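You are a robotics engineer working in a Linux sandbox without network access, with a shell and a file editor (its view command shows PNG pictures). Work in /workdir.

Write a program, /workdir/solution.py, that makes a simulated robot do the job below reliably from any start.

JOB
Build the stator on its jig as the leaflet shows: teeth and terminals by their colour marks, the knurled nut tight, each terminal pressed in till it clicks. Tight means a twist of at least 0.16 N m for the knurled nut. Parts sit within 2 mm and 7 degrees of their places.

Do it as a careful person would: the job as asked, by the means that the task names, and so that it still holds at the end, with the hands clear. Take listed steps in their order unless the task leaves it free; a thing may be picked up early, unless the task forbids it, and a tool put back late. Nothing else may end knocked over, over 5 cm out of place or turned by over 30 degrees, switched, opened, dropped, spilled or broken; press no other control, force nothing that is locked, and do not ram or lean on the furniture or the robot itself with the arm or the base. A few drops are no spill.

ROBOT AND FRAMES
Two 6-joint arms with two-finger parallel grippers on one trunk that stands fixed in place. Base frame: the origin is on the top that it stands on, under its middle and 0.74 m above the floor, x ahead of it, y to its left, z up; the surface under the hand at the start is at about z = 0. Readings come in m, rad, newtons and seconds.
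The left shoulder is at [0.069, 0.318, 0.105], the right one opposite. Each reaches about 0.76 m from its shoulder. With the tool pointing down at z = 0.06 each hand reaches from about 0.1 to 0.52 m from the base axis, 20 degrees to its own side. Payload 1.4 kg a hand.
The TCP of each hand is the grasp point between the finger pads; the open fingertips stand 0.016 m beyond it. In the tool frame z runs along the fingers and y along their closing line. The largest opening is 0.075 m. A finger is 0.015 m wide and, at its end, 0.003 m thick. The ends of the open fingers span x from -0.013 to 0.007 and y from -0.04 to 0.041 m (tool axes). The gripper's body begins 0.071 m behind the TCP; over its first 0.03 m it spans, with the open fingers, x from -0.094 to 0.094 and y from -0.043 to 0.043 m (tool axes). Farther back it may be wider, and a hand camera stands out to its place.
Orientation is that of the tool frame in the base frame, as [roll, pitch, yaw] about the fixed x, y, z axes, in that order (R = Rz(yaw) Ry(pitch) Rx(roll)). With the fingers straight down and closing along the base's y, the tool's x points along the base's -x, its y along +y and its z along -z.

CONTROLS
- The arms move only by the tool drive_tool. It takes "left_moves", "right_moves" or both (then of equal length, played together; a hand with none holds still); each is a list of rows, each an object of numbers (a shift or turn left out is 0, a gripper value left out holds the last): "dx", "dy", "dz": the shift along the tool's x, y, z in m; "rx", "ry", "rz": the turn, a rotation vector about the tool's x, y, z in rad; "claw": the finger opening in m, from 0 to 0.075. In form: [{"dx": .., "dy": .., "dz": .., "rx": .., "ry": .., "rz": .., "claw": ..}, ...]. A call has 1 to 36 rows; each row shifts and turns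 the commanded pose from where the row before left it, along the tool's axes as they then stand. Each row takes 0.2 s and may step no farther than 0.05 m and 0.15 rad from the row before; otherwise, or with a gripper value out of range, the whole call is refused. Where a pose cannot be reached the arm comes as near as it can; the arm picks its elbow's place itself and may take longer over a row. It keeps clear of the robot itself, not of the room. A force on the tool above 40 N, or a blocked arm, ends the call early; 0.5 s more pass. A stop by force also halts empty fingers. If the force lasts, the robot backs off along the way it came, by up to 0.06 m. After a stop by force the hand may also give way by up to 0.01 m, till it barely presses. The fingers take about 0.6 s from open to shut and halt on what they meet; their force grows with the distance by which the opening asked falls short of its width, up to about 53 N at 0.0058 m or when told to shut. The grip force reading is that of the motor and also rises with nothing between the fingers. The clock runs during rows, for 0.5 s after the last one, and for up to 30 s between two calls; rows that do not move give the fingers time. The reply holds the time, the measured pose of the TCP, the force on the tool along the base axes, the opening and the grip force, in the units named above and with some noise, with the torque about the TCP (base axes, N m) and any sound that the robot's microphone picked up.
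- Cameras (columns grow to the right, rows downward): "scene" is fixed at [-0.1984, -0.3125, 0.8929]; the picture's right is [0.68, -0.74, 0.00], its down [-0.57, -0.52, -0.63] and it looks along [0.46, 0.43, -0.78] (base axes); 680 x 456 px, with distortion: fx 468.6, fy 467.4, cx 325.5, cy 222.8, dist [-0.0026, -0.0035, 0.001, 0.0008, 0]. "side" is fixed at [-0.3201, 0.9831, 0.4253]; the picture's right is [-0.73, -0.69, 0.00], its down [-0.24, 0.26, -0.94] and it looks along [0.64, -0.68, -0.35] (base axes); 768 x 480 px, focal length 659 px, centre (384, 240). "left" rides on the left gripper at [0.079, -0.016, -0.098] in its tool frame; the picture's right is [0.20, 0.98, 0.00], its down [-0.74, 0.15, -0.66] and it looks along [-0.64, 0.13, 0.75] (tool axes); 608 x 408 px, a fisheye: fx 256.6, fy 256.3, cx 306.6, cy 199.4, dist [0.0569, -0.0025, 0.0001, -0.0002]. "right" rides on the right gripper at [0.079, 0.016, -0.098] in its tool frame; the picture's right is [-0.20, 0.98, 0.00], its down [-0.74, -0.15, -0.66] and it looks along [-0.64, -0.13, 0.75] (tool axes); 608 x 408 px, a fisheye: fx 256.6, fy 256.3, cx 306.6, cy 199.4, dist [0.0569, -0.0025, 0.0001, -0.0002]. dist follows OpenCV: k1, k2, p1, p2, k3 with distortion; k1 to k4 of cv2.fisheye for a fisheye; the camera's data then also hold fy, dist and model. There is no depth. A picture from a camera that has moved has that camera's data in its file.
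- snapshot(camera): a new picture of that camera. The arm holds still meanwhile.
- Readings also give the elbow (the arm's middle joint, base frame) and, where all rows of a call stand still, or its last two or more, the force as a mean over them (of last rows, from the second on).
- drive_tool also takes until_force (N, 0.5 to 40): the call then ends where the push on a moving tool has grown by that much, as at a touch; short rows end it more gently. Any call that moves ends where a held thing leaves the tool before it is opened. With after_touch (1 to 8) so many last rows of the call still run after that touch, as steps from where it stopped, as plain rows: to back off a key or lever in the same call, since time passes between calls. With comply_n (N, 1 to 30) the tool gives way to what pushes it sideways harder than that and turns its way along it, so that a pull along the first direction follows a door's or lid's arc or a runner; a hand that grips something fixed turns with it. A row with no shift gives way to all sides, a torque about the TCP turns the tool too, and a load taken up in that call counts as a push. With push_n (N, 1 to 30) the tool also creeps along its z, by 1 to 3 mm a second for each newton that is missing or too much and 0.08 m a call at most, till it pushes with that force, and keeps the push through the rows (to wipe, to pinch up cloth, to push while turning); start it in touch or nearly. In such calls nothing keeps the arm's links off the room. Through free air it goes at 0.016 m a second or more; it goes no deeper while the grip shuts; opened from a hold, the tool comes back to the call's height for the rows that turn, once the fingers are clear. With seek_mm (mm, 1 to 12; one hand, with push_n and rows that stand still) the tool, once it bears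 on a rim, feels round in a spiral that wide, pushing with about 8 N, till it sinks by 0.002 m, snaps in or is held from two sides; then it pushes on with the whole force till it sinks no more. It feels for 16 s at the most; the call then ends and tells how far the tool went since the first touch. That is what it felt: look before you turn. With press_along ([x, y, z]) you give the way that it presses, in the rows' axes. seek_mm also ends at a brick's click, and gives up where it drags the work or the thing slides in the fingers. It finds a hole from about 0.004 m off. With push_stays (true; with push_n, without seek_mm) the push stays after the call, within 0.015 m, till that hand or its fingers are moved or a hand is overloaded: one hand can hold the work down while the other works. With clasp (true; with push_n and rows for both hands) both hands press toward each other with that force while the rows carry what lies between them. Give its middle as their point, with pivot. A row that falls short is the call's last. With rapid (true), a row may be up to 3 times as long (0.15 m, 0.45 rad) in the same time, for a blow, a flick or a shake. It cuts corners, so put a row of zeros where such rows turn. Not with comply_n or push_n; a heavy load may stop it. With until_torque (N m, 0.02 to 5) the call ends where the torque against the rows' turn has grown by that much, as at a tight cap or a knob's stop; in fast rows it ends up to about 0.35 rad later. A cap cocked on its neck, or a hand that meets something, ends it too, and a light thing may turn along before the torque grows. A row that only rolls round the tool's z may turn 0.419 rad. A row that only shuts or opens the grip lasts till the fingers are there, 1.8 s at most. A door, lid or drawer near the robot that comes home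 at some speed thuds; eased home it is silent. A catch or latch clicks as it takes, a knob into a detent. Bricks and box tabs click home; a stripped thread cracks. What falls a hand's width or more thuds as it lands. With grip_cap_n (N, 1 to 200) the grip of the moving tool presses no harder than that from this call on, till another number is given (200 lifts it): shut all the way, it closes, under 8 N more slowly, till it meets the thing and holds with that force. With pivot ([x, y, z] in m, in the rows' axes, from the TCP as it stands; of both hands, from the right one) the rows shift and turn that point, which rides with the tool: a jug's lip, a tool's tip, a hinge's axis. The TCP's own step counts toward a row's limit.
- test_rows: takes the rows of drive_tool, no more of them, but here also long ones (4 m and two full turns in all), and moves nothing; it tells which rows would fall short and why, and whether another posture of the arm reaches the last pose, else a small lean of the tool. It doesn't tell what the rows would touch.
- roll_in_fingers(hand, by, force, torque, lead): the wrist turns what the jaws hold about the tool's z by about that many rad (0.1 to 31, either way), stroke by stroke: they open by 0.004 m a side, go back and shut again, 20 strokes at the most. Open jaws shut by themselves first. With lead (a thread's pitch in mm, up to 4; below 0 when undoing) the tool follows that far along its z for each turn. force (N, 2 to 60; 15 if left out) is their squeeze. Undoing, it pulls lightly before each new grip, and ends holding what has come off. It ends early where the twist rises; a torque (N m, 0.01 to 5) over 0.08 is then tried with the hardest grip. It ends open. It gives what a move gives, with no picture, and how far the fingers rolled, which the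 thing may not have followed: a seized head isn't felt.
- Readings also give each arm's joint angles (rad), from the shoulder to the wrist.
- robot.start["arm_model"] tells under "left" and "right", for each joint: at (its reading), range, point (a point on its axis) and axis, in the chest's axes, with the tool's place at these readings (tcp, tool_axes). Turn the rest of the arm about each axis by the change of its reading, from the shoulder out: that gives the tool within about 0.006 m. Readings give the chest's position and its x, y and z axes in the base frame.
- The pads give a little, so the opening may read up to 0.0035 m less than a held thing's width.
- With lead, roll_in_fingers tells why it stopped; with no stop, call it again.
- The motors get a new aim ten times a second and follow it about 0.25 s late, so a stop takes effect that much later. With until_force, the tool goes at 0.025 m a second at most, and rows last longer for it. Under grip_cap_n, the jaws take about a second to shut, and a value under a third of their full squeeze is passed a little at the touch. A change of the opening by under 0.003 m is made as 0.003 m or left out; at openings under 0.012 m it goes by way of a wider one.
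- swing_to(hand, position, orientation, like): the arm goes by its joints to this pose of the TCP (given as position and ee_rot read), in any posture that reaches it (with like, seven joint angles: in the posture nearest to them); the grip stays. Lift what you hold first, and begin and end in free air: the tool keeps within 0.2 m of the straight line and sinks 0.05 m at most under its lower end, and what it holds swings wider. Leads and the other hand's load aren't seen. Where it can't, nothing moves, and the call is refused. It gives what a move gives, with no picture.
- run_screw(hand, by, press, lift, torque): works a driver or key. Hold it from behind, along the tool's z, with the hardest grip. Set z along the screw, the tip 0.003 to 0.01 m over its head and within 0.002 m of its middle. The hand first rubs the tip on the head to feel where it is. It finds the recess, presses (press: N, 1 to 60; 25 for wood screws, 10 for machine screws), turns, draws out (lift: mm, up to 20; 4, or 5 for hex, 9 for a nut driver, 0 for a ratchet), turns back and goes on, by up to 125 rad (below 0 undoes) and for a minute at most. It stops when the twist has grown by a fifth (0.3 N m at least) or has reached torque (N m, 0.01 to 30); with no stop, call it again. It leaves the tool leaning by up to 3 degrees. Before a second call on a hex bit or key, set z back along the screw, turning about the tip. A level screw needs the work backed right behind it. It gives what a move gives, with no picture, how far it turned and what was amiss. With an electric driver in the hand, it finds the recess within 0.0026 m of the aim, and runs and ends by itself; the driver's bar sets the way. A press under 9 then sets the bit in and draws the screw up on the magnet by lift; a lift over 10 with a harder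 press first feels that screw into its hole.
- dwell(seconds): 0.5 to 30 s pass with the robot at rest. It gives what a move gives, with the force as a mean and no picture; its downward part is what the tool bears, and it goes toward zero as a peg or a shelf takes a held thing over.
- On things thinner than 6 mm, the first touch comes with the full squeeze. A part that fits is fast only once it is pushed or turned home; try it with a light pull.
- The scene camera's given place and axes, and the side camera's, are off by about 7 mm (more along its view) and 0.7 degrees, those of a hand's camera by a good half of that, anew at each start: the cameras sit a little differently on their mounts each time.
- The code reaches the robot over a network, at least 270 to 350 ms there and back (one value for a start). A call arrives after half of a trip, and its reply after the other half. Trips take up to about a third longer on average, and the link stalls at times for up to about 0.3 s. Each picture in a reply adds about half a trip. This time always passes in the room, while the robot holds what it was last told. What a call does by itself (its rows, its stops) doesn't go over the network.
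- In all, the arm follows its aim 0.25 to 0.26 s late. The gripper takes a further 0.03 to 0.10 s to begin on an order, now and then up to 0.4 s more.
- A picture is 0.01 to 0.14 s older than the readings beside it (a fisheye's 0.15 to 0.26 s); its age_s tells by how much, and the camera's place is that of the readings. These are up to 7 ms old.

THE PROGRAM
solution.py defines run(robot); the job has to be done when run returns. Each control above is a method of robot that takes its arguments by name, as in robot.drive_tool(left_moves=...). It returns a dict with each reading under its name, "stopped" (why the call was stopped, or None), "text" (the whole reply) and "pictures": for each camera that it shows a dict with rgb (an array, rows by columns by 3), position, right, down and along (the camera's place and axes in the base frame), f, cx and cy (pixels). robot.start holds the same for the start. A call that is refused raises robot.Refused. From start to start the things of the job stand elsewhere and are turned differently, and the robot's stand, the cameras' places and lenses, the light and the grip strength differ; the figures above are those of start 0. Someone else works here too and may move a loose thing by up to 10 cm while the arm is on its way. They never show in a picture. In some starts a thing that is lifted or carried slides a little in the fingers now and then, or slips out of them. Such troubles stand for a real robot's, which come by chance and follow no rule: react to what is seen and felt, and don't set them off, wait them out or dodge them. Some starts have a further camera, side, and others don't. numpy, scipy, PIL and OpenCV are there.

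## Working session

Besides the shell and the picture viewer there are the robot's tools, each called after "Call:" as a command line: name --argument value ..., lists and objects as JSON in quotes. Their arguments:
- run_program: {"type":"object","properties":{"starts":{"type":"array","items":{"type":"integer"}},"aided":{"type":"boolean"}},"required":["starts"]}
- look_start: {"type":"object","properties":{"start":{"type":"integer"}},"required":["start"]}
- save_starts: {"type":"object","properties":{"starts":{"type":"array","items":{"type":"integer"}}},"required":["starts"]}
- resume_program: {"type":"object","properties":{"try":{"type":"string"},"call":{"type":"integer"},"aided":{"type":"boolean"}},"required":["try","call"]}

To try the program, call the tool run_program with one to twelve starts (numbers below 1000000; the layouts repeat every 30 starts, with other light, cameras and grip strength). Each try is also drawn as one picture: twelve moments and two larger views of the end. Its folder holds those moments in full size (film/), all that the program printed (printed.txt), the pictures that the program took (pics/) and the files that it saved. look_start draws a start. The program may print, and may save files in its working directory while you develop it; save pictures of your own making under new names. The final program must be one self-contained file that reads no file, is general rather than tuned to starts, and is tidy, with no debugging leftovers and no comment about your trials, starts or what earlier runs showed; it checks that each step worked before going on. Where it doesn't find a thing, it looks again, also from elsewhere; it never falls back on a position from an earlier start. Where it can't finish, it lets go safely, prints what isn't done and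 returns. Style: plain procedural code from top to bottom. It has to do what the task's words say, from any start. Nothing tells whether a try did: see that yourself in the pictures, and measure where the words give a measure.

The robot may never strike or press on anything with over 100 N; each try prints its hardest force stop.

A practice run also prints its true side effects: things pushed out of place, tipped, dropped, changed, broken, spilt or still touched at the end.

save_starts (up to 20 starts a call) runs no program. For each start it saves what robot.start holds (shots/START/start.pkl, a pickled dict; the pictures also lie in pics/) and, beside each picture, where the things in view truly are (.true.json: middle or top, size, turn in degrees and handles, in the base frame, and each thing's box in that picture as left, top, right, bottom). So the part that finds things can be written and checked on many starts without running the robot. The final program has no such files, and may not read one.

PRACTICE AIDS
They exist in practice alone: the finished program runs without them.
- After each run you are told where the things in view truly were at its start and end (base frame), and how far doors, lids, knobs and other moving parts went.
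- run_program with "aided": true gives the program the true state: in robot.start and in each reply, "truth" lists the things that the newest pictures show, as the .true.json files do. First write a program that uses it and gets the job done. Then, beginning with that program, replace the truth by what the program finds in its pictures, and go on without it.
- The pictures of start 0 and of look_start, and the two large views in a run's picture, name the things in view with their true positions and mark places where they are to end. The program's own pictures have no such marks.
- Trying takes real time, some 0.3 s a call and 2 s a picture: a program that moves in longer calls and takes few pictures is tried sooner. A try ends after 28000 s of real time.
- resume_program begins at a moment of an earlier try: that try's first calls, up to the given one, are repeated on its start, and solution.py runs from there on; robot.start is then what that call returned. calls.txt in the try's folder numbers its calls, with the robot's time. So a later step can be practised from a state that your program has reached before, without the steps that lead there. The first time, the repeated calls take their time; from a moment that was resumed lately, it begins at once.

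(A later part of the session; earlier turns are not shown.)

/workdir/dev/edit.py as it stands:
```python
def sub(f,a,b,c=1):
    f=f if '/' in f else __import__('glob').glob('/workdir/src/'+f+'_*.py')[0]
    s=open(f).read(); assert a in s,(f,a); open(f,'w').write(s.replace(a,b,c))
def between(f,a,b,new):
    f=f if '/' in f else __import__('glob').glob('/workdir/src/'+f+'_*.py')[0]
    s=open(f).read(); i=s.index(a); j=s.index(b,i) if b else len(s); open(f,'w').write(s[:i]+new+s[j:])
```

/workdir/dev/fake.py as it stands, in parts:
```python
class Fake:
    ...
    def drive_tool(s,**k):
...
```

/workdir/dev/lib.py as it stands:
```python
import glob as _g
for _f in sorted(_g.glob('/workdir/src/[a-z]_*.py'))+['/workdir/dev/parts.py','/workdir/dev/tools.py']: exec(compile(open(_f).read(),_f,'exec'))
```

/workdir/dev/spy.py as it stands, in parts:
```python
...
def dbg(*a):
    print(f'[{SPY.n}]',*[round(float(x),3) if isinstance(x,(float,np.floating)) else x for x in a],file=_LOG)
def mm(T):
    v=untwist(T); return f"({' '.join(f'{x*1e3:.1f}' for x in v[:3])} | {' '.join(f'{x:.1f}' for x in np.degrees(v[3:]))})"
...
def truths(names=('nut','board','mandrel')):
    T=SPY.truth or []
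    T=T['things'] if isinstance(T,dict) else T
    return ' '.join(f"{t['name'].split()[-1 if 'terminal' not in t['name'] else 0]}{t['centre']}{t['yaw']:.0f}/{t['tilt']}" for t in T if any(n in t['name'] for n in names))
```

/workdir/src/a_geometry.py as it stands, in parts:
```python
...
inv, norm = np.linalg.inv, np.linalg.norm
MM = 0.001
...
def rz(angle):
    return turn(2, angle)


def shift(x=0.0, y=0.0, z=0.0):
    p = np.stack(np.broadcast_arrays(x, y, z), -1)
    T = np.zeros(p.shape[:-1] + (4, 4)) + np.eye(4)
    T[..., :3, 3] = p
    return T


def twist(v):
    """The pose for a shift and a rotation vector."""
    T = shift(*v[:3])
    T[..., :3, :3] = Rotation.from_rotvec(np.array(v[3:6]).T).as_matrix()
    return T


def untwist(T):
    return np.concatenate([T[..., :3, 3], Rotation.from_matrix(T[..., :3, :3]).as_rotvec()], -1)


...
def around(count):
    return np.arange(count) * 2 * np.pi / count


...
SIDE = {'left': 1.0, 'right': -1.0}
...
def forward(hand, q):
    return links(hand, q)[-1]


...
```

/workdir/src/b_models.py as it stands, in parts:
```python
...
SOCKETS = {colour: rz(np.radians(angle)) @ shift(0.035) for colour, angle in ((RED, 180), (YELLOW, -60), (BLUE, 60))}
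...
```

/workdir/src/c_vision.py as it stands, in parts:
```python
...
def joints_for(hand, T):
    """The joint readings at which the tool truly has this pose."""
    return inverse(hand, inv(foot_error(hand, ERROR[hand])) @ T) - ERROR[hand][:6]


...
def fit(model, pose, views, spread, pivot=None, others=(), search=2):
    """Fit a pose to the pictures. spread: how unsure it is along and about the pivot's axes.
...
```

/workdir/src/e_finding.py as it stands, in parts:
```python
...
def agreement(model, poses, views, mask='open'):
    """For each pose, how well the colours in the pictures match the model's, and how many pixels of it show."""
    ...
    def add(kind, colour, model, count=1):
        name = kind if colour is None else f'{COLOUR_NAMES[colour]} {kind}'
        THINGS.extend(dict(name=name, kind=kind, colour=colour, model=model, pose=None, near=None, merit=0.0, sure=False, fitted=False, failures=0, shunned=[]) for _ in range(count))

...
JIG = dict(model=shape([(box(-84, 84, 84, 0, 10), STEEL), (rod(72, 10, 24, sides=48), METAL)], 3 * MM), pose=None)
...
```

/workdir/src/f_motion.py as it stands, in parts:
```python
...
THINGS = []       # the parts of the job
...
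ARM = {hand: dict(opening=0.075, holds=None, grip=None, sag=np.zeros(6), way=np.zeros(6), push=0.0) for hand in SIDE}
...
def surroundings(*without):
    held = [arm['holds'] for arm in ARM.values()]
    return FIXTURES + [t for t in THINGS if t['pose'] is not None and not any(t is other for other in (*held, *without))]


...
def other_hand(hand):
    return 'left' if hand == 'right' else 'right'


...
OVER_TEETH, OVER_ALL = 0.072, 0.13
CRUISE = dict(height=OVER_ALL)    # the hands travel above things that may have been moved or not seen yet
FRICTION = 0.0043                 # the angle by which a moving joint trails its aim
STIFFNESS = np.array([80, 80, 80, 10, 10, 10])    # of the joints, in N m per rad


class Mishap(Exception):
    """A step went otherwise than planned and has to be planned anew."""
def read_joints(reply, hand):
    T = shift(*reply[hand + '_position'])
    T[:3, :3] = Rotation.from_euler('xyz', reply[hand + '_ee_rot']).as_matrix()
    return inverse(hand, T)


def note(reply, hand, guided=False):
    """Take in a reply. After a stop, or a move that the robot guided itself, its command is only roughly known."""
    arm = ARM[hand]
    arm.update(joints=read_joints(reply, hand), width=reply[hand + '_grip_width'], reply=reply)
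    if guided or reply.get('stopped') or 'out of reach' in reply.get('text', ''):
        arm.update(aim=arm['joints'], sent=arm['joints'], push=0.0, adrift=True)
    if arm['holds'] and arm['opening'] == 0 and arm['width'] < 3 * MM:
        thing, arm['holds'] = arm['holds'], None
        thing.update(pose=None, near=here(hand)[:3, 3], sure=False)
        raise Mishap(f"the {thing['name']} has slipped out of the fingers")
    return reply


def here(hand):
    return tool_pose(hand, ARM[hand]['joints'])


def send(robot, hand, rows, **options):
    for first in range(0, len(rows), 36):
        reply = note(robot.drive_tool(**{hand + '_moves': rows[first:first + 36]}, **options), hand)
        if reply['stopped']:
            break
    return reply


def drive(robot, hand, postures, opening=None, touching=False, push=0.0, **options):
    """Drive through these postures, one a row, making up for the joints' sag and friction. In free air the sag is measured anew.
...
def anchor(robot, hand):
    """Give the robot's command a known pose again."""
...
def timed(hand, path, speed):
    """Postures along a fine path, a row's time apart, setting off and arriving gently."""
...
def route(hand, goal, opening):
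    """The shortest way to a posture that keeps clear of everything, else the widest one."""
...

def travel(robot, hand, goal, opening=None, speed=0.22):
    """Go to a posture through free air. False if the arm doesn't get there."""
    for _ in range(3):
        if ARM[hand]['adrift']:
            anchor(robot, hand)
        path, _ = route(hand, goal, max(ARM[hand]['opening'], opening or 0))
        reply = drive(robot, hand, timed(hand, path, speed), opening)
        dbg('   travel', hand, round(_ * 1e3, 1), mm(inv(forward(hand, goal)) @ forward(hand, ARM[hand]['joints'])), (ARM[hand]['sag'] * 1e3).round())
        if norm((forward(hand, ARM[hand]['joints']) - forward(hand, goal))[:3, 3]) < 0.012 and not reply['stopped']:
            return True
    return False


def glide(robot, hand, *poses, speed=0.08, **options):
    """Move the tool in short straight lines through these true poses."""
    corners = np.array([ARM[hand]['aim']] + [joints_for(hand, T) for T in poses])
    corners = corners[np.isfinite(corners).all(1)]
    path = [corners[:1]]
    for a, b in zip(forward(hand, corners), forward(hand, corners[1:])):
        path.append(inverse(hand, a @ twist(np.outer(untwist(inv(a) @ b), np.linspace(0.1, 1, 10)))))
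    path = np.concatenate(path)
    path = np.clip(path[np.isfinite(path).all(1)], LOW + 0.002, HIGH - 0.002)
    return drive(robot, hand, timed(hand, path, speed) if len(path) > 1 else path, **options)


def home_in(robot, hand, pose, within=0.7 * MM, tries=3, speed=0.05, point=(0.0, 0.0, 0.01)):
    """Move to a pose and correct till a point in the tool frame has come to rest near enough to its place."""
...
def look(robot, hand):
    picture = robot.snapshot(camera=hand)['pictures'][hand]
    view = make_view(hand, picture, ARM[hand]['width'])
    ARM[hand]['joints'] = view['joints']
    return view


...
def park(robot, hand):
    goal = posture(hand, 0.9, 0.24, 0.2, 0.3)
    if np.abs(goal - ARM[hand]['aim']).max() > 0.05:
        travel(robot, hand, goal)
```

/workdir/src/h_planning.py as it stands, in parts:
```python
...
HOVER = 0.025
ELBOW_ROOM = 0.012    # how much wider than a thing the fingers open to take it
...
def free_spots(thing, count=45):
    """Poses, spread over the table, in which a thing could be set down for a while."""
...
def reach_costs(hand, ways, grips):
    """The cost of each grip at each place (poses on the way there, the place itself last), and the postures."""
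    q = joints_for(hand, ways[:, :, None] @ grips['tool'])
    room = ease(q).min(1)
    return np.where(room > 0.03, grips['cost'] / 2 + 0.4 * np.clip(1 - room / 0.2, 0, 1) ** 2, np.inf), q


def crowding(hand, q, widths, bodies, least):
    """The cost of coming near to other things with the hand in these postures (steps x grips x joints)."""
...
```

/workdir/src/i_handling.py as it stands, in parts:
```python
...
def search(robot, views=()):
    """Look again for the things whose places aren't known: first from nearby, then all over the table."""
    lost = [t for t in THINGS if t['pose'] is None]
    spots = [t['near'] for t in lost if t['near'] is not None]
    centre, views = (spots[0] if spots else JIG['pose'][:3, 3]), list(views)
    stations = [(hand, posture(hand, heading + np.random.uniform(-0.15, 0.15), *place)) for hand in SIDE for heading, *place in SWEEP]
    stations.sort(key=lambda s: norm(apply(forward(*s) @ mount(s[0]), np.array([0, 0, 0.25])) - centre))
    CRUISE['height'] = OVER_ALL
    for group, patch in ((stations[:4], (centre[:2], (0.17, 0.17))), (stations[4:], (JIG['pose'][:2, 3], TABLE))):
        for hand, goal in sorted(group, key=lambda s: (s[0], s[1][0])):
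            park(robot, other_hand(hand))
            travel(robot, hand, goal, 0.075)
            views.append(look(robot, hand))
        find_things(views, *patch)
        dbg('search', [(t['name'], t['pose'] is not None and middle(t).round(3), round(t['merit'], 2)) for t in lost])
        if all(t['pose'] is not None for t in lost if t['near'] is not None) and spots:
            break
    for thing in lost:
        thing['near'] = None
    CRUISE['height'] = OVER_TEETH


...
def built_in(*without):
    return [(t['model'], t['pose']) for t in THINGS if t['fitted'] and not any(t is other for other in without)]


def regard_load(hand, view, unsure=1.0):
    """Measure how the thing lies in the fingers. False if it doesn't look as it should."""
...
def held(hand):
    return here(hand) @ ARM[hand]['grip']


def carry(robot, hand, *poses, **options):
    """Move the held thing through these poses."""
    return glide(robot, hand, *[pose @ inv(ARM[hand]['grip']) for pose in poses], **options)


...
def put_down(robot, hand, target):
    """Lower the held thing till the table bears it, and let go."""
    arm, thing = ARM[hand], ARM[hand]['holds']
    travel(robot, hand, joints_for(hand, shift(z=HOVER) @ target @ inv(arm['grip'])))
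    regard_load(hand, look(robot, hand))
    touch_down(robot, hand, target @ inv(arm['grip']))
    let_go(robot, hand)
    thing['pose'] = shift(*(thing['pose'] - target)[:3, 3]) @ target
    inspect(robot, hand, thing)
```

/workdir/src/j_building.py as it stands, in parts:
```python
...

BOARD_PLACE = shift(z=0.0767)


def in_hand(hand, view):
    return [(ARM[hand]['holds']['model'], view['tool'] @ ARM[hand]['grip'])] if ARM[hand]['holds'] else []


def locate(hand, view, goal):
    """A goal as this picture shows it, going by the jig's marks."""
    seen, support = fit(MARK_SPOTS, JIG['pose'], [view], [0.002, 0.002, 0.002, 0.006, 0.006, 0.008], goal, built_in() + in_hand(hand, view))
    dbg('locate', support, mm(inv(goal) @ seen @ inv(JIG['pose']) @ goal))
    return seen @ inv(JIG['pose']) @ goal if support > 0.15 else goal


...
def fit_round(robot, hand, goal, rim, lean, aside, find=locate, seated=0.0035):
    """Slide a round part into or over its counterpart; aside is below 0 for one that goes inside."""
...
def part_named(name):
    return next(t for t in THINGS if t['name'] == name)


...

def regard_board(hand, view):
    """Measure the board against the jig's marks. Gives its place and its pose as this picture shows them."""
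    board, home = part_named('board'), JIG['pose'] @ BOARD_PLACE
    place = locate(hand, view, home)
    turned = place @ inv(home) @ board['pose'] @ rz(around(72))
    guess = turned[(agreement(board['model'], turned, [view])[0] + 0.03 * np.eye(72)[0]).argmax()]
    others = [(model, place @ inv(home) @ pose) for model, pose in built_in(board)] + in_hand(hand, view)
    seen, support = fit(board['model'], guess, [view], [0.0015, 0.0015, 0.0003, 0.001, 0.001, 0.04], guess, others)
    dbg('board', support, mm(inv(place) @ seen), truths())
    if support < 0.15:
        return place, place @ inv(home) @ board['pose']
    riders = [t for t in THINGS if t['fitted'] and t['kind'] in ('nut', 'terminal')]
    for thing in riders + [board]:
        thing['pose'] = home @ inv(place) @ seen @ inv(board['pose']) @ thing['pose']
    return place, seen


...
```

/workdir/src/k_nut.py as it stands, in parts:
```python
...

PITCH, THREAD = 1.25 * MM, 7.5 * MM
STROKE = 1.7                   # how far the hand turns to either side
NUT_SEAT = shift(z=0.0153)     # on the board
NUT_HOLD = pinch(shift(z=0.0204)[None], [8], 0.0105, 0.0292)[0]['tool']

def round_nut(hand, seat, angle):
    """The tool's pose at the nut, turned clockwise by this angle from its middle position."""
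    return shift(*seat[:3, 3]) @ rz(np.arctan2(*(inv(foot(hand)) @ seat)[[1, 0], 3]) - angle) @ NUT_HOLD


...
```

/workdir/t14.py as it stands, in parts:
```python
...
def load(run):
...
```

```bash
cd /workdir && for r in 020 021 022; do echo == $r; tail -40 runs/${r}_start0/debug.txt | cut -c1-190; done | grep -v "travel\|locate\|home" | head -100
```

```text
== 020
[552] resumed (np.float64(0.02312501305661249), '/workdir/runs/018_start0/ck_551.pkl')
[553]    TRUE [('mandrel', [0.29, 0.224, 0.065], 137.0, 0), ('board', [0.29, 0.224, 0.084], 101.0, 0), ('nut', [0.29, 0.224, 0.102], 142.0, 0)]
[554] F 0 (-0.1 -0.2 0.2 | -0.2 0.0 -0.4) [-1.21 -0.2  -0.46  0.01 -0.31  0.01]
[555]    0.25 (-1.0 -0.5 0.1 | -0.1 0.0 -0.6) [-0.95 -0.99 -0.42  0.13 -0.23 -0.03] [-1.2, -0.2, 0.1] [-0.09, 0.01, 0.08] 
[556]    0.5 (0.8 0.6 -0.1 | -0.2 0.2 -0.0) [ 0.12  0.43 -0.06 -0.06 -0.01 -0.02] [-1.4, -0.1, -0.2] [0.0, -0.07, 0.02] 
[557]    0.75 (0.7 -1.2 0.0 | -0.1 0.3 -0.1) [-3.52  1.22 -1.75 -0.28 -0.84  0.14] [-1.0, 0.6, 0.1] [-0.04, -0.03, 0.06] 
[558]    TRUE [('mandrel', [0.291, 0.224, 0.065], 94.0, 0), ('board', [0.291, 0.224, 0.084], 58.0, 0), ('nut', [0.291, 0.224, 0.102], 99.0, 0)]
[559] F 8 (-1.3 -0.1 0.6 | 0.0 -0.2 0.1) [-0.32 -0.72 -7.65  0.11 -0.04  0.03]
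[560]    1.0 (0.1 0.1 0.6 | 0.1 0.1 -0.5) [ 2.04 -1.02 -6.38  0.28  0.47 -0.16] [0.4, -1.3, 7.0] [0.15, 0.11, 0.09] , 1.0]]
[561]    1.25 (-0.7 -1.2 0.8 | 0.0 -0.1 -0.5) [-0.21  0.78 -7.53 -0.13 -0.03 -0.07] [0.2, 0.6, 7.7] [-0.02, -0.02, 0.1] , 1.0]]
[562]    1.5 (-0.2 -1.0 0.7 | 0.2 -0.1 -0.6) [ 1.72  0.11 -6.58  0.05  0.39 -0.13] [-1.7, 1.0, 7.2] [-0.07, -0.02, 0.1] , 1.0]]
[563]    TRUE [('mandrel', [0.29, 0.224, 0.065], 53.0, 0), ('board', [0.29, 0.224, 0.084], 17.0, 0), ('nut', [0.29, 0.224, 0.102], 57.0, 0)]
[564] F 16 (-0.7 -0.8 1.2 | -0.1 -0.1 -0.2) [ -0.09   1.01 -15.25  -0.18  -0.02  -0.01]
[565]    1.75 (-1.0 -1.0 1.0 | 0.2 -0.0 -1.0) [ -0.29   0.07 -15.34   0.01  -0.06  -0.15] [-0.4, 0.4, 15.4] [0.09, -0.03, 0.19] , 1.0]]
[566]    2.0 (-1.2 -1.6 1.1 | 0.3 -0.1 -1.1) [ -0.8    0.7  -15.6   -0.1   -0.18  -0.16] [-1.7, 0.0, 14.0] [0.01, 0.07, 0.14] , 1.0]]
[567]    2.25 (-1.7 -1.6 1.1 | 0.5 -0.1 -1.0) [ -1.99   0.99 -16.28  -0.15  -0.45  -0.15] [0.2, 0.0, 16.3] [0.0, -0.09, 0.17] , 1.0]]
[568]    TRUE [('mandrel', [0.29, 0.224, 0.065], 17.0, 0), ('board', [0.29, 0.223, 0.084], -19.0, 0), ('nut', [0.29, 0.224, 0.102], 14.0, 0)]
[569] F 24 (-1.6 -1.5 1.6 | 0.4 -0.3 -0.9) [  0.42   0.3  -22.66  -0.02   0.1   -0.13]
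[570]    2.5 (-1.9 -1.7 3.5 | 0.5 -0.5 -1.1) [  2.81  -0.93 -19.98   0.25   0.65  -0.15] [-0.4, 0.1, 20.0] [0.0, -0.06, 0.21] , 1.0]]
[571]    2.75 (-2.5 -1.3 4.1 | 0.5 -0.4 -1.3) [  0.02   0.58 -21.11  -0.08   0.04  -0.19] [0.8, 0.4, 21.0] [-0.05, 0.01, 0.14] , 1.0]]
[572]    3.0 (-2.0 -0.9 4.4 | 0.7 -0.6 -1.1) [ -0.13  -0.65 -20.83   0.15   0.04  -0.17] [-0.1, 0.0, 21.4] [0.03, -0.05, 0.17] , 1.0]]
[573]    TRUE [('mandrel', [0.29, 0.224, 0.065], -14.0, 0), ('board', [0.29, 0.224, 0.084], -50.0, 0), ('nut', [0.29, 0.224, 0.102], -19.0, 0)]
[575]    TRUE [('mandrel', [0.29, 0.224, 0.065], -16.0, 0), ('board', [0.29, 0.223, 0.084], -51.0, 0), ('nut', [0.29, 0.224, 0.102], -21.0, 0)]
[577]    TRUE [('mandrel', [0.29, 0.224, 0.065], -16.0, 0), ('board', [0.29, 0.224, 0.084], -51.0, 0), ('nut', [0.29, 0.224, 0.102], -21.0, 0)]
== 021
[552] resumed (np.float64(0.02312501305661249), '/workdir/runs/018_start0/ck_551.pkl')
[553]    TRUE [('mandrel', [0.29, 0.224, 0.065], 137.0, 0), ('board', [0.29, 0.224, 0.084], 101.0, 0), ('nut', [0.29, 0.224, 0.102], 142.0, 0)]
[556] (295.4 230.0 114.8 | -137.7 115.1 0.9) 0.029
[557] F 16 (-1.2 0.5 1.2 | 0.1 -0.5 0.0) [  1.86   0.38 -14.51  -0.04   0.47  -0.1 ]
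[558]    0.25 (-2.1 -1.3 1.3 | -0.3 -0.4 -1.0) [ -3.28  -0.49 -16.78  -0.03  -0.77   0.01] [-1.1, -0.1, 13.7] [-0.09, -0.11, 0.13] , 1.0]]
[559]    0.5 (-0.5 -0.5 1.3 | -0.2 -0.1 -0.8) [  0.16   0.4  -14.99  -0.04   0.05  -0.15] [-1.9, 1.2, 13.7] [-0.13, -0.07, 0.18] , 1.0]]
[560]    0.75 (-1.1 -1.0 1.4 | -0.0 -0.2 -1.2) [  0.59   0.22 -14.67  -0.     0.15  -0.21] [-0.2, 0.6, 14.3] [0.0, 0.09, 0.13] , 1.0]]
[561]    TRUE [('mandrel', [0.291, 0.224, 0.065], 103.0, 0), ('board', [0.291, 0.224, 0.084], 67.0, 0), ('nut', [0.291, 0.224, 0.102], 101.0, 0)]
[562] F 24 (-2.6 -0.5 1.7 | -0.0 -0.5 -1.1) [  0.97  -0.92 -22.29   0.18   0.26  -0.21]
[563]    1.0 (-1.8 -1.3 2.3 | -0.3 -0.4 -1.1) [ -0.94   1.08 -22.8   -0.21  -0.2   -0.13] [-0.5, 0.2, 23.1] [0.12, -0.06, 0.27] , 1.0]]
[564]    1.25 (-2.0 -1.3 2.8 | -0.1 -0.2 -1.3) [ -0.27   0.57 -22.01  -0.08  -0.05  -0.19] [-1.0, 0.3, 19.5] [0.03, 0.02, 0.17] , 1.0]]
[565]    1.5 (-2.7 -0.8 3.7 | -0.1 -0.3 -1.2) [  0.07  -0.03 -21.11   0.04   0.04  -0.19] [-2.5, -0.8, 18.4] [0.13, -0.06, 0.3] , 1.0]]
[566]    TRUE [('mandrel', [0.291, 0.224, 0.065], 70.0, 0), ('board', [0.291, 0.224, 0.084], 34.0, 0), ('nut', [0.291, 0.224, 0.102], 64.0, 0)]
[567] F 30 (-2.9 -0.7 4.1 | -0.4 -0.4 -0.9) [ -0.07   0.8  -27.    -0.12  -0.    -0.13]
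[568]    1.75 (-3.6 -0.7 6.8 | -0.3 -0.1 -1.6) [ -1.52   0.79 -25.54  -0.14  -0.32  -0.23] [-0.6, 0.5, 23.7] [-0.04, -0.04, 0.22] , 1.0]]
[569]    2.0 (-3.9 -0.0 6.9 | 0.0 0.1 -1.5) [ -2.84   0.26 -25.91  -0.08  -0.6   -0.22] [-1.5, -1.0, 24.0] [0.15, -0.05, 0.38] , 1.0]]
[570]    2.25 (-3.7 -0.5 6.7 | 0.2 -0.3 -1.5) [  0.29   0.12 -24.76  -0.02   0.11  -0.24] [0.7, 1.2, 24.2] [-0.06, -0.16, 0.26] , 1.0]]
[571]    TRUE [('mandrel', [0.291, 0.225, 0.065], 39.0, 0), ('board', [0.292, 0.224, 0.084], 4.0, 0), ('nut', [0.291, 0.225, 0.102], 29.0, 0)]
[572] F 35 (-3.4 -0.0 8.3 | 0.1 -0.0 -1.2) [ -0.23   0.35 -28.78  -0.09  -0.01  -0.2 ]
[573]    2.5 (-2.4 -0.8 9.4 | 0.5 -0.0 -1.6) [  2.09  -0.59 -26.96   0.09   0.55  -0.24] [0.4, 0.2, 27.0] [0.01, -0.01, 0.24] , 1.0]]
[574]    2.75 (-2.9 -1.2 9.4 | 0.7 -0.2 -1.3) [  1.72   0.33 -27.23  -0.09   0.5   -0.18] [2.1, 0.6, 29.1] [0.04, 0.02, 0.23] , 1.0]]
[575]    3.0 (-3.2 -1.4 10.1 | 1.1 -0.4 -1.6) [ -0.32   0.86 -27.62  -0.22   0.09  -0.26] [2.0, 0.6, 28.2] [-0.01, 0.02, 0.18] , 1.0]]
[576]    TRUE [('mandrel', [0.291, 0.224, 0.065], 1.0, 0), ('board', [0.291, 0.224, 0.084], -35.0, 0), ('nut', [0.291, 0.224, 0.102], -12.0, 0)]
[578]    TRUE [('mandrel', [0.29, 0.225, 0.065], 0.0, 0), ('board', [0.291, 0.224, 0.084], -36.0, 0), ('nut', [0.29, 0.225, 0.102], -14.0, 0)]
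[580]    TRUE [('mandrel', [0.29, 0.225, 0.065], 0.0, 0), ('board', [0.291, 0.224, 0.084], -36.0, 0), ('nut', [0.29, 0.225, 0.102], -14.0, 0)]
== 022
[521]   call drive_tool left {} t 972.0 F [-0.2, 0.7, 0.6] w 0.042 {}
[522]   call drive_tool left {} t 973.5 F [-1.1, 1.0, 0.9] w 0.029 {}
[523]   call drive_tool left {} t 975.3 F [0.9, -1.5, 15.0] w 0.029 {}
[524]   call drive_tool left {'until_torque': 0.06} t 989.6 F [3.1, -0.4, 14.4] w 0.029 {}
[524]    2.75 (-2.3 -1.1 2.2 | 0.4 -0.5 -0.0) [  0.38   0.32 -13.38   0.01   0.08  -0.02] [3.1, -0.4, 14.4] [0.04, 0.08, 0.02] None
[525]    TRUE [('mandrel', [0.29, 0.224, 0.065], -71.0, 0), ('board', [0.289, 0.223, 0.084], -106.0, 0), ('nut', [0.29, 0.224, 0.103], 178.0, 0)]
[526]   call drive_tool left {} t 991.8 F [0.3, 0.6, -2.7] w 0.029 {}
[527]   call drive_tool left {} t 993.2 F [0.0, -0.2, -0.5] w 0.041 {}
[528]    TRUE [('mandrel', [0.29, 0.224, 0.065], -71.0, 0), ('board', [0.289, 0.223, 0.084], -106.0, 0), ('nut', [0.29, 0.224, 0.103], 178.0, 0)]
[529]   call drive_tool left {} t 999.8 F [0.6, -0.1, 0.3] w 0.041 {}
[530]   call drive_tool left {} t 1001.3 F [1.2, 0.0, 0.2] w 0.041 {}
[531]   call drive_tool left {} t 1002.8 F [-1.5, 1.2, -1.0] w 0.041 {}
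[532]   call drive_tool left {} t 1004.2 F [-1.0, 0.1, -0.1] w 0.029 {}
[533]   call drive_tool left {} t 1006.0 F [-1.4, -1.7, 10.6] w 0.029 {}
[534]   call drive_tool left {'until_torque': 0.06} t 1007.7 F [0.5, -0.6, -0.2] w 0.029 {'stopped': 'stopped in row 3 (left hand): the torque grew by the amount asked; the commanded pose is
[534]    0.13 (-0.1 -0.0 -0.1 | -0.2 0.3 0.0) [ 3.8   1.02  1.36  0.03  0.86 -0.2 ] [0.5, -0.6, -0.2] [-0.02, -0.06, -0.03] stopped in row 3 (left hand): the torque grew by the amount asked;
[535]    TRUE [('mandrel', [0.29, 0.224, 0.065], -70.0, 0), ('board', [0.289, 0.223, 0.084], -106.0, 0), ('nut', [0.29, 0.224, 0.103], 170.0, 0)]
[536]   call dwell right {'seconds': 1} t 1010.1 F [-0.5, 0.5, 0.3] w 0.024 {}
[536] [0.11, -0.76, 0.67]
[536] == checkpoint stop t 1010.1
[537]   call drive_tool left {} t 1011.7 F [4.0, 1.3, 0.3] w 0.029 {}
[538]   call drive_tool left {} t 1013.2 F [1.4, -0.1, 0.3] w 0.042 {}
[539]    TRUE [('mandrel', [0.29, 0.224, 0.065], -70.0, 0), ('board', [0.289, 0.223, 0.084], -106.0, 0), ('nut', [0.29, 0.224, 0.103], 170.0, 0)]
[540]   call swing_to left {'hand': 'left', 'position': [0.2916537879538548, 0.22041338188819018, 0.11748449759134189], 'orientation': [3.126805118449618, -0.017010638660440502, -1.523008301
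[541]   call drive_tool left {} t 1020.9 F [4.9, 1.5, 2.3] w 0.042 {}
[542]   call drive_tool left {} t 1022.4 F [0.1, 1.1, -0.1] w 0.042 {}
[543]   call drive_tool left {} t 1024.0 F [-1.7, -0.4, 0.3] w 0.029 {}
[544]   call drive_tool left {} t 1025.8 F [0.6, -0.7, 16.0] w 0.029 {}
[545]   call drive_tool left {'until_torque': 0.06} t 1028.8 F [0.9, -1.0, 0.0] w 0.029 {'stopped': 'stopped in row 6 (left hand): the torque grew by the amount asked; the commanded pose is 
[545]    0.37 (0.0 0.1 -0.7 | 0.1 0.2 -0.0) [ 1.94  0.94  0.48 -0.04  0.4  -0.07] [0.9, -1.0, 0.0] [-0.07, 0.03, -0.01] stopped in row 6 (left hand): the torque grew by the amount asked; the
[546]    TRUE [('mandrel', [0.29, 0.224, 0.065], -69.0, 0), ('board', [0.289, 0.223, 0.084], -105.0, 0), ('nut', [0.29, 0.224, 0.103], 149.0, 0)]
[547]   call dwell right {'seconds': 1} t 1031.2 F [-0.4, 0.0, 0.4] w 0.024 {}
[547] [0.39, 0.03, 1.07]
[547] == checkpoint stop t 1031.2
[548]   call drive_tool left {} t 1032.8 F [1.5, 1.9, 2.5] w 0.029 {}
```

```bash
cd /workdir && python3 -c "
import json,glob
f=sorted(glob.glob('shots/2/pics/*scene*.true.json'))[0]
T=json.load(open(f)); T=T['things'] if isinstance(T,dict) else T
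seen=set()
for t in T:
    k=t['name'].split()[-1]
    if k in seen and 'term' not in t['name']: continue
    seen.add(k); print({a:b for a,b in t.items() if a!='box'})
" | cut -c1-260; cat dev/showlog.py; cat t48.py
```

```text
{'name': 'red wound tooth', 'centre': [0.06, -0.123, 0.031], 'size': [0.022, 0.026, 0.061], 'yaw': -10.0, 'tilt': 0, 'foot_top_z': [0.0, 0.061]}
{'name': 'stator sleeve', 'centre': [0.358, 0.463, 0.015], 'size': [0.172, 0.118, 0.03], 'yaw': -155.0, 'tilt': 0, 'foot_top_z': [0.0, 0.03]}
{'name': 'centring mandrel', 'centre': [0.405, 0.308, 0.041], 'size': [0.059, 0.059, 0.083], 'yaw': -67.0, 'tilt': 0, 'foot_top_z': [0.0, 0.083]}
{'name': 'connection board', 'centre': [0.522, -0.323, 0.008], 'size': [0.094, 0.094, 0.015], 'yaw': -111.0, 'tilt': 0, 'foot_top_z': [0.0, 0.015]}
{'name': 'knurled nut', 'centre': [0.354, -0.222, 0.01], 'size': [0.03, 0.03, 0.02], 'yaw': -104.0, 'tilt': 0, 'foot_top_z': [0.0, 0.02]}
exec(open('/workdir/dev/lib.py').read())
exec(open('/workdir/dev/spy.py').read().replace("open('debug.txt','w',buffering=1)","sys.stdout"))
class SPY: n=0; last={}
def load_log(run):
    import glob
    run=glob.glob('/workdir/runs/'+run+'*')[0] if not run.startswith('/') else run
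    return {e['n']:e for e in pickle.load(open(run+'/log.pkl','rb'))}
def view_of(e):
    restore(e['state']); h=e['h']; v=make_view(h,e['pic'],e['r'][h+'_grip_width']); ARM[h]['joints']=v['joints']; return v
def overlay(v,scale=1.0,items=None):
    im=cv2.resize(np.clip(v['image'][...,::-1],0,255).astype(np.uint8),None,fx=scale,fy=scale,interpolation=cv2.INTER_CUBIC)
    h=v['hand']
    if items is None:
        items=[(t['model'],v['tool']@ARM[h]['grip'] if t is ARM[h]['holds'] else t['pose']) for t in THINGS if t['pose'] is not None]
    for model,pose in items:
        P=outline(model,(inv(pose)@v['camera'])[:3,3])[0]
        for p in pixels(v,apply(pose,P)):
            x,y=np.round((p+0.5)*scale-0.5).astype(int)
            if 0<=x<im.shape[1] and 0<=y<im.shape[0]: im[y,x]=(0,255,0)
    return im
def sheet(ims,cols,name='v/a.png'):
    while len(ims)%cols: ims.append(ims[0]*0)
    cv2.imwrite(name,np.vstack([np.hstack(ims[i:i+cols]) for i in range(0,len(ims),cols)]))
exec(open('/workdir/dev/showlog.py').read())
a=sys.argv[1:]; L=load_log(a[0]); ims=[]
for n in a[2:]:
    v=view_of(L[int(n)]); b=part_named('board'); c=pixels(v,apply(b['pose']@SOCKETS[int(a[1])],np.array([0,0,0.015]))); S=3.0; x,y=(c*S).astype(int)
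    im=cv2.copyMakeBorder(overlay(v,S,[]),150,150,150,150,0)[y+20:y+280,x:x+300].copy(); cv2.putText(im,n,(5,15),0,0.5,(255,255,255)); ims.append(im)
sheet(ims,4)
```

```bash
cd /workdir && python3 -c "
import json,glob
n=0
for f in sorted(glob.glob('shots/*/pics/*.true.json')):
    T=json.load(open(f)); T=T['things'] if isinstance(T,dict) else T
    for t in T:
        if 'term' in t['name'] and n<6: n+=1; print(f[:12],{a:b for a,b in t.items() if a!='box'})
" | cut -c1-260; python3 - <<'E'
import pickle
L=pickle.load(open('/workdir/runs/029_start2/log.pkl','rb'))
for e in L[-2:]:
    for t in e['truth']:
        if any(k in t['name'] for k in ('blue term','board','nut','mandrel')): print(e['n'],{a:b for a,b in t.items() if a!='box'})
E
python3 t48.py 029 2 671 675 679 682 688 699 >/dev/null; python3 -c "
import pickle
L=pickle.load(open('/workdir/runs/029_start2/log.pkl','rb'))
print([(e['n'],e['h']) for e in L])"
```

```text
shots/19/pic {'name': 'red terminal', 'centre': [0.215, -0.557, 0.006], 'size': [0.012, 0.012, 0.03], 'yaw': 12.0, 'tilt': 90, 'foot_top_z': [0.0, 0.012]}
shots/19/pic {'name': 'red terminal', 'centre': [0.215, -0.557, 0.006], 'size': [0.012, 0.012, 0.03], 'yaw': 12.0, 'tilt': 90, 'foot_top_z': [0.0, 0.012]}
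shots/19/pic {'name': 'red terminal', 'centre': [0.215, -0.557, 0.006], 'size': [0.012, 0.012, 0.03], 'yaw': 12.0, 'tilt': 90, 'foot_top_z': [0.0, 0.012]}
shots/19/pic {'name': 'red terminal', 'centre': [0.215, -0.557, 0.006], 'size': [0.012, 0.012, 0.03], 'yaw': 12.0, 'tilt': 90, 'foot_top_z': [0.0, 0.012]}
shots/3/pics {'name': 'red terminal', 'centre': [0.203, -0.342, 0.006], 'size': [0.012, 0.012, 0.03], 'yaw': 131.0, 'tilt': 90, 'foot_top_z': [0.0, 0.012]}
shots/3/pics {'name': 'red terminal', 'centre': [0.203, -0.342, 0.006], 'size': [0.012, 0.012, 0.03], 'yaw': 131.0, 'tilt': 90, 'foot_top_z': [0.0, 0.012]}
694 {'name': 'centring mandrel', 'centre': [0.29, 0.025, 0.065], 'size': [0.059, 0.059, 0.083], 'yaw': -54.0, 'tilt': 0, 'foot_top_z': [0.024, 0.107]}
694 {'name': 'connection board', 'centre': [0.289, 0.025, 0.085], 'size': [0.094, 0.094, 0.015], 'yaw': -86.0, 'tilt': 2, 'foot_top_z': [0.075, 0.094]}
694 {'name': 'knurled nut', 'centre': [0.29, 0.025, 0.102], 'size': [0.03, 0.03, 0.02], 'yaw': -69.0, 'tilt': 0, 'foot_top_z': [0.092, 0.112]}
694 {'name': 'blue terminal', 'centre': [0.305, 0.057, 0.095], 'size': [0.012, 0.012, 0.03], 'yaw': 169.0, 'tilt': 1, 'foot_top_z': [0.08, 0.111]}
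699 {'name': 'centring mandrel', 'centre': [0.29, 0.025, 0.065], 'size': [0.059, 0.059, 0.083], 'yaw': -54.0, 'tilt': 0, 'foot_top_z': [0.024, 0.107]}
699 {'name': 'connection board', 'centre': [0.289, 0.026, 0.084], 'size': [0.094, 0.094, 0.015], 'yaw': -86.0, 'tilt': 0, 'foot_top_z': [0.077, 0.092]}
699 {'name': 'knurled nut', 'centre': [0.29, 0.025, 0.102], 'size': [0.03, 0.03, 0.02], 'yaw': -69.0, 'tilt': 0, 'foot_top_z': [0.092, 0.112]}
699 {'name': 'blue terminal', 'centre': [0.305, 0.057, 0.096], 'size': [0.012, 0.012, 0.03], 'yaw': 168.0, 'tilt': 0, 'foot_top_z': [0.08, 0.111]}
[(649, 'right'), (651, 'right'), (658, 'right'), (661, 'right'), (663, 'right'), (665, 'right'), (670, 'left'), (672, 'left'), (674, 'left'), (676, 'left'), (678, 'left'), (680, 'left'), (682, 'left'), (684, 'left'), (686, 'left'), (688, 'left'), (690, 'left'), (692, 'left'), (694, 'left'), (699, 'left')]Traceback (most recent call last):
  File "/workdir/t48.py", line 4, in <module>
    v=view_of(L[int(n)]); b=part_named('board'); c=pixels(v,apply(b['pose']@SOCKETS[int(a[1])],np.array([0,0,0.015]))); S=3.0; x,y=(c*S).astype(int)
              ~^^^^^^^^
KeyError: 671
```

```bash
cd /workdir && python3 t48.py 029 2 670 674 678 680 682 688 694 699 >/dev/null
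```

```text
(no output)
```

View /workdir/v/a.png

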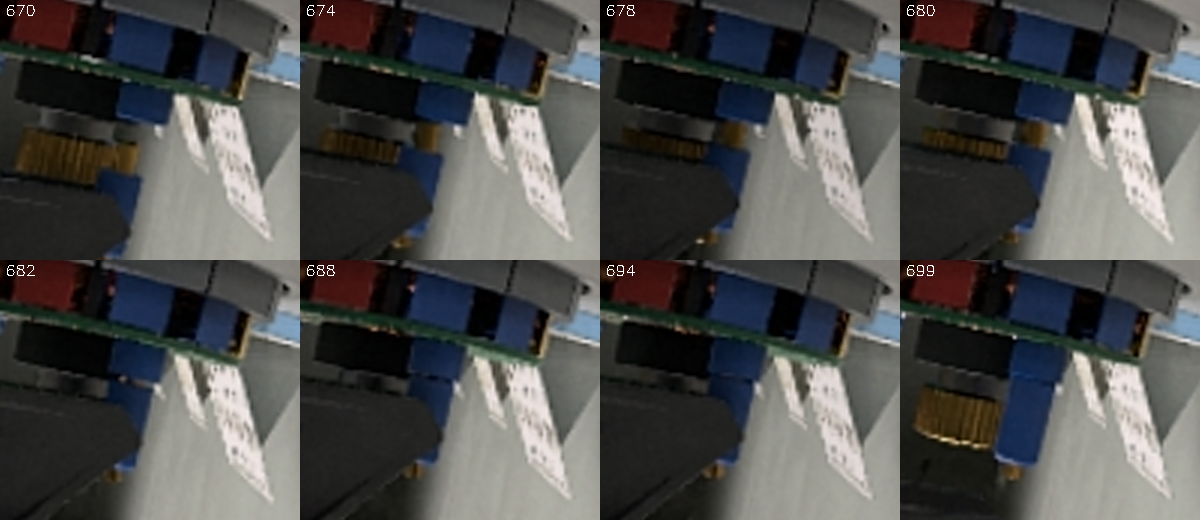

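```bash
cd /workdir && cp -r src src_ctx6 && python3 - <<'E'
exec(open('/workdir/dev/edit.py').read())
sub('f',"""FRICTION = 0.0043                 # the angle by which a moving joint trails its aim
""","""FRICTION = np.array([2.4, 4.8, 3.4, 2.5, 2.3, 2.2]) / 1000    # the angle by which each moving joint trails its aim
""")
sub('f',"""    arm.update(joints=read_joints(reply, hand), width=reply[hand + '_grip_width'], reply=reply)
""","""    arm.update(joints=read_joints(reply, hand), width=reply[hand + '_grip_width'], reply=reply)
    SOUNDS.append(reply.get('heard') or '')
""")
sub('f',"""STIFFNESS = np.array([80, 80, 80, 10, 10, 10])    # of the joints, in N m per rad
""","""STIFFNESS = np.array([80, 80, 80, 10, 10, 10])    # of the joints, in N m per rad
SOUNDS = []
""")
sub('f',"""        reply = note(robot.drive_tool(**{hand + '_moves': rows[first:first + 36]}, **options), hand)
""","""        try:
            reply = note(robot.drive_tool(**{hand + '_moves': rows[first:first + 36]}, **options), hand)
        except robot.Refused as refusal:
            note(ARM[hand]['reply'], hand, guided=True)
            raise Mishap(f'a move was refused: {refusal}')
""")
between('f','def travel(','def glide(','''def travel(robot, hand, goal, opening=None, speed=0.22):
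    """Go to a posture through free air. False if the arm doesn't get there."""
    for _ in range(3 if np.isfinite(goal).all() else 0):
        if ARM[hand]['adrift']:
            anchor(robot, hand)
        path, margin = route(hand, goal, max(ARM[hand]['opening'], opening or 0))
        reply = drive(robot, hand, timed(hand, path, speed), opening)
        dbg('   travel', hand, round(margin * 1e3, 1), mm(inv(forward(hand, goal)) @ forward(hand, ARM[hand]['joints'])), (ARM[hand]['sag'] * 1e3).round())
        if reply['stopped']:
            CRUISE['height'] = OVER_ALL
        elif norm((forward(hand, ARM[hand]['joints']) - forward(hand, goal))[:3, 3]) < 0.012:
            return True
    return False


def go_to(robot, hand, pose, opening=None):
    """Travel to a pose of the tool, with the other arm out of the way."""
    park(robot, other_hand(hand))
    if not travel(robot, hand, joints_for(hand, pose), opening):
        raise Mishap(f"the {hand} hand doesn't get to its place")


''')
sub('i',"""    park(robot, other_hand(hand))
    travel(robot, hand, joints_for(hand, shift(z=HOVER) @ planned @ step['tool']), opening)
""","""    go_to(robot, hand, shift(z=HOVER) @ planned @ step['tool'], opening)
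""")
sub('i',"""    travel(robot, hand, joints_for(hand, shift(z=HOVER) @ target @ inv(arm['grip'])))
    regard_load""","""    go_to(robot, hand, shift(z=HOVER) @ target @ inv(arm['grip']))
    regard_load""")
s=open('/workdir/src/i_handling.py').read()
s+='''

def set_aside(robot, hand):
    """Put the held thing down on the handiest free spot, else back where it was taken."""
    arm, thing = ARM[hand], ARM[hand]['holds']
    glide(robot, hand, shift(z=HOVER) @ here(hand), speed=0.04, touching=True)
    spots = free_spots(thing)
    costs, postures = reach_costs(hand, shift(z=np.array([HOVER, 0])) @ spots[:, None], dict(tool=inv(arm['grip'])[None], cost=np.zeros(1)))
    usable = np.isfinite(costs[:, 0])
    spots, costs, postures = spots[usable], costs[usable, 0], postures[usable, :, 0].swapaxes(0, 1)
    costs += crowding(hand, postures, np.full(len(spots), arm['width'] + ELBOW_ROOM), surroundings(), 1.5 * MM) + norm(spots[:, :3, 3] - [0.3, 0.2 * SIDE[hand], 0], axis=1)
    put_down(robot, hand, spots[costs.argmin()] if np.isfinite(costs).any() else thing['pose'])
'''
open('/workdir/src/i_handling.py','w').write(s)

between('j','def regard_board(',None,'''def regard_board(hand, view, unsure_height=0.0003):
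    """Measure the board against the jig's marks. Gives its place and its pose as this picture shows them."""
    board, home = part_named('board'), JIG['pose'] @ BOARD_PLACE
    place = locate(hand, view, home)
    turned = place @ inv(home) @ board['pose'] @ rz(around(72))
    guess = turned[(agreement(board['model'], turned, [view])[0] + 0.03 * np.eye(72)[0]).argmax()]
    others = [(model, place @ inv(home) @ pose) for model, pose in built_in(board)] + in_hand(hand, view)
    seen, support = fit(board['model'], guess, [view], [0.0015, 0.0015, unsure_height, 0.001, 0.001, 0.04], guess, others)
    dbg('board', support, mm(inv(place) @ seen), truths())
    if support < 0.15:
        return place, place @ inv(home) @ board['pose']
    moved = home @ twist(untwist(inv(place) @ seen) * [1, 1, 0, 0, 0, 1]) @ inv(board['pose'])
    for thing in THINGS:
        if thing['fitted'] and thing['kind'] in ('board', 'nut', 'terminal'):
            thing['pose'] = moved @ thing['pose']
    return place, seen


def locate_on_board(hand, view, goal):
    """A goal on the stud or in a socket, as this picture shows the board."""
    board = regard_board(hand, view, 0.002)[1]
    return shift(*(board @ spot_on_board(ARM[hand]['holds']) - goal)[:3, 3]) @ goal


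def spot_on_board(thing):
    return NUT_SEAT @ shift(z=THREAD) if thing['kind'] == 'nut' else SOCKETS[thing['colour']] @ shift(z=0.0035)


def fit_nut(robot, hand, goal):
    return fit_round(robot, hand, goal, 0.0065, 0.04, 0.5 * MM, locate_on_board)


def press_home(robot, hand, seat):
    """Lower the held terminal and, once its pin has slid into the socket, press it till it clicks."""
    def height():
        return (inv(seat) @ held(hand))[2, 3]

    grip, met = ARM[hand]['grip'], None
    home_in(robot, hand, seat @ shift(z=0.017) @ inv(grip), speed=0.03, point=grip[:3, 3])
    SOUNDS.clear()
    for z in np.arange(0.012, -0.012, -0.003):
        carry(robot, hand, seat @ shift(z=z), speed=0.02, touching=True)
        dbg('   at', z, mm(inv(seat) @ held(hand)), ARM[hand]['reply'][hand + '_ft_force'], SOUNDS[-1])
        if met is None and height() > z + 0.002:
            met = height()
        if height() > z + 0.008:
            break
    for push in (10, 15, 20, 25, 30):
        if any('snap' in sound or 'click' in sound for sound in SOUNDS):
            return True
        carry(robot, hand, seat @ shift(z=height()), speed=0.02, touching=True, push=push)
        dbg('   press', push, mm(inv(seat) @ held(hand)), ARM[hand]['reply'][hand + '_ft_force'], SOUNDS[-1])
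    return any('snap' in sound or 'click' in sound for sound in SOUNDS)


def fit_terminal(robot, hand, goal):
    """The held terminal is measured beside its socket, which has the same colour."""
    for aside in np.array([[0, 0], [0, 0], [1, 0], [-1, 0], [0, 1], [0, -1]]) * 1.8 * MM:
        view = look(robot, hand)
        regard_load(hand, view)
        if held(hand)[2, 2] < 0.9:
            break
        seen = locate_on_board(hand, view, goal)
        carry(robot, hand, seen @ BESIDE_SOCKET, seen @ shift(z=0.02), speed=0.04)
        seen = locate_on_board(hand, look(robot, hand), goal) @ shift(*aside)
        dbg('over socket', truths((ARM[hand]['holds']['name'], 'board')))
        if press_home(robot, hand, seen):
            carry(robot, hand, held(hand), touching=True)
            return True
        carry(robot, hand, held(hand), touching=True)
        carry(robot, hand, seen @ shift(z=0.02), seen @ BESIDE_SOCKET, speed=0.03)
    return False


def sits_well(robot, hand, thing):
    """Look whether a part that has just been let go stands in its place. If not, it counts as a loose thing again."""
    view = look(robot, hand)
    if thing['kind'] in ('board', 'nut', 'terminal'):
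        seen = regard_board(hand, view)[1] @ inv(part_named('board')['pose']) @ thing['pose']
    else:
        seen = locate(hand, view, thing['pose'])
    others = [(model, seen @ inv(thing['pose']) @ pose) for model, pose in built_in(thing)]
    pose, support = fit(thing['model'], seen, [view], [0.001, 0.001, 0.002, 0.02, 0.02, 0.02], seen, others)
    share = agreement(thing['model'], pose[None], [view])[0][0]
    dbg('SITS', thing['name'], support, share, mm(inv(seen) @ pose), truths((thing['name'],)) if thing['kind'] != 'tooth' else '')
    return True
''')
sub('j',"BOARD_PLACE = shift(z=0.0767)\n","""BOARD_PLACE = shift(z=0.0767)
NUT_SEAT = shift(z=0.0153)    # on the board
PITCH, THREAD = 1.25 * MM, 7.5 * MM
BESIDE_SOCKET = shift(-0.025, 0, 0.02)
""")
sub('k',"""PITCH, THREAD = 1.25 * MM, 7.5 * MM
STROKE = 1.7                   # how far the hand turns to either side
NUT_SEAT = shift(z=0.0153)     # on the board
""","""STROKE = 1.7    # how far the hand turns to either side
""")
sub('k',"""    park(robot, other_hand(hand))
    travel(robot, hand, joints_for(hand, shift(z=HOVER) @ round_nut(hand, arm['seat'], angle)), 0.042)
""","""    go_to(robot, hand, shift(z=HOVER) @ round_nut(hand, arm['seat'], angle), 0.042)
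""")
E
grep -n "def shift" -A3 src/a_geometry.py | head -3; cat dev/edit.py
```

```text
34:def shift(x=0.0, y=0.0, z=0.0):
35-    p = np.stack(np.broadcast_arrays(x, y, z), -1)
36-    T = np.zeros(p.shape[:-1] + (4, 4)) + np.eye(4)
def sub(f,a,b,c=1):
    f=f if '/' in f else __import__('glob').glob('/workdir/src/'+f+'_*.py')[0]
    s=open(f).read(); assert a in s,(f,a); open(f,'w').write(s.replace(a,b,c))
def between(f,a,b,new):
    f=f if '/' in f else __import__('glob').glob('/workdir/src/'+f+'_*.py')[0]
    s=open(f).read(); i=s.index(a); j=s.index(b,i) if b else len(s); open(f,'w').write(s[:i]+new+s[j:])
```

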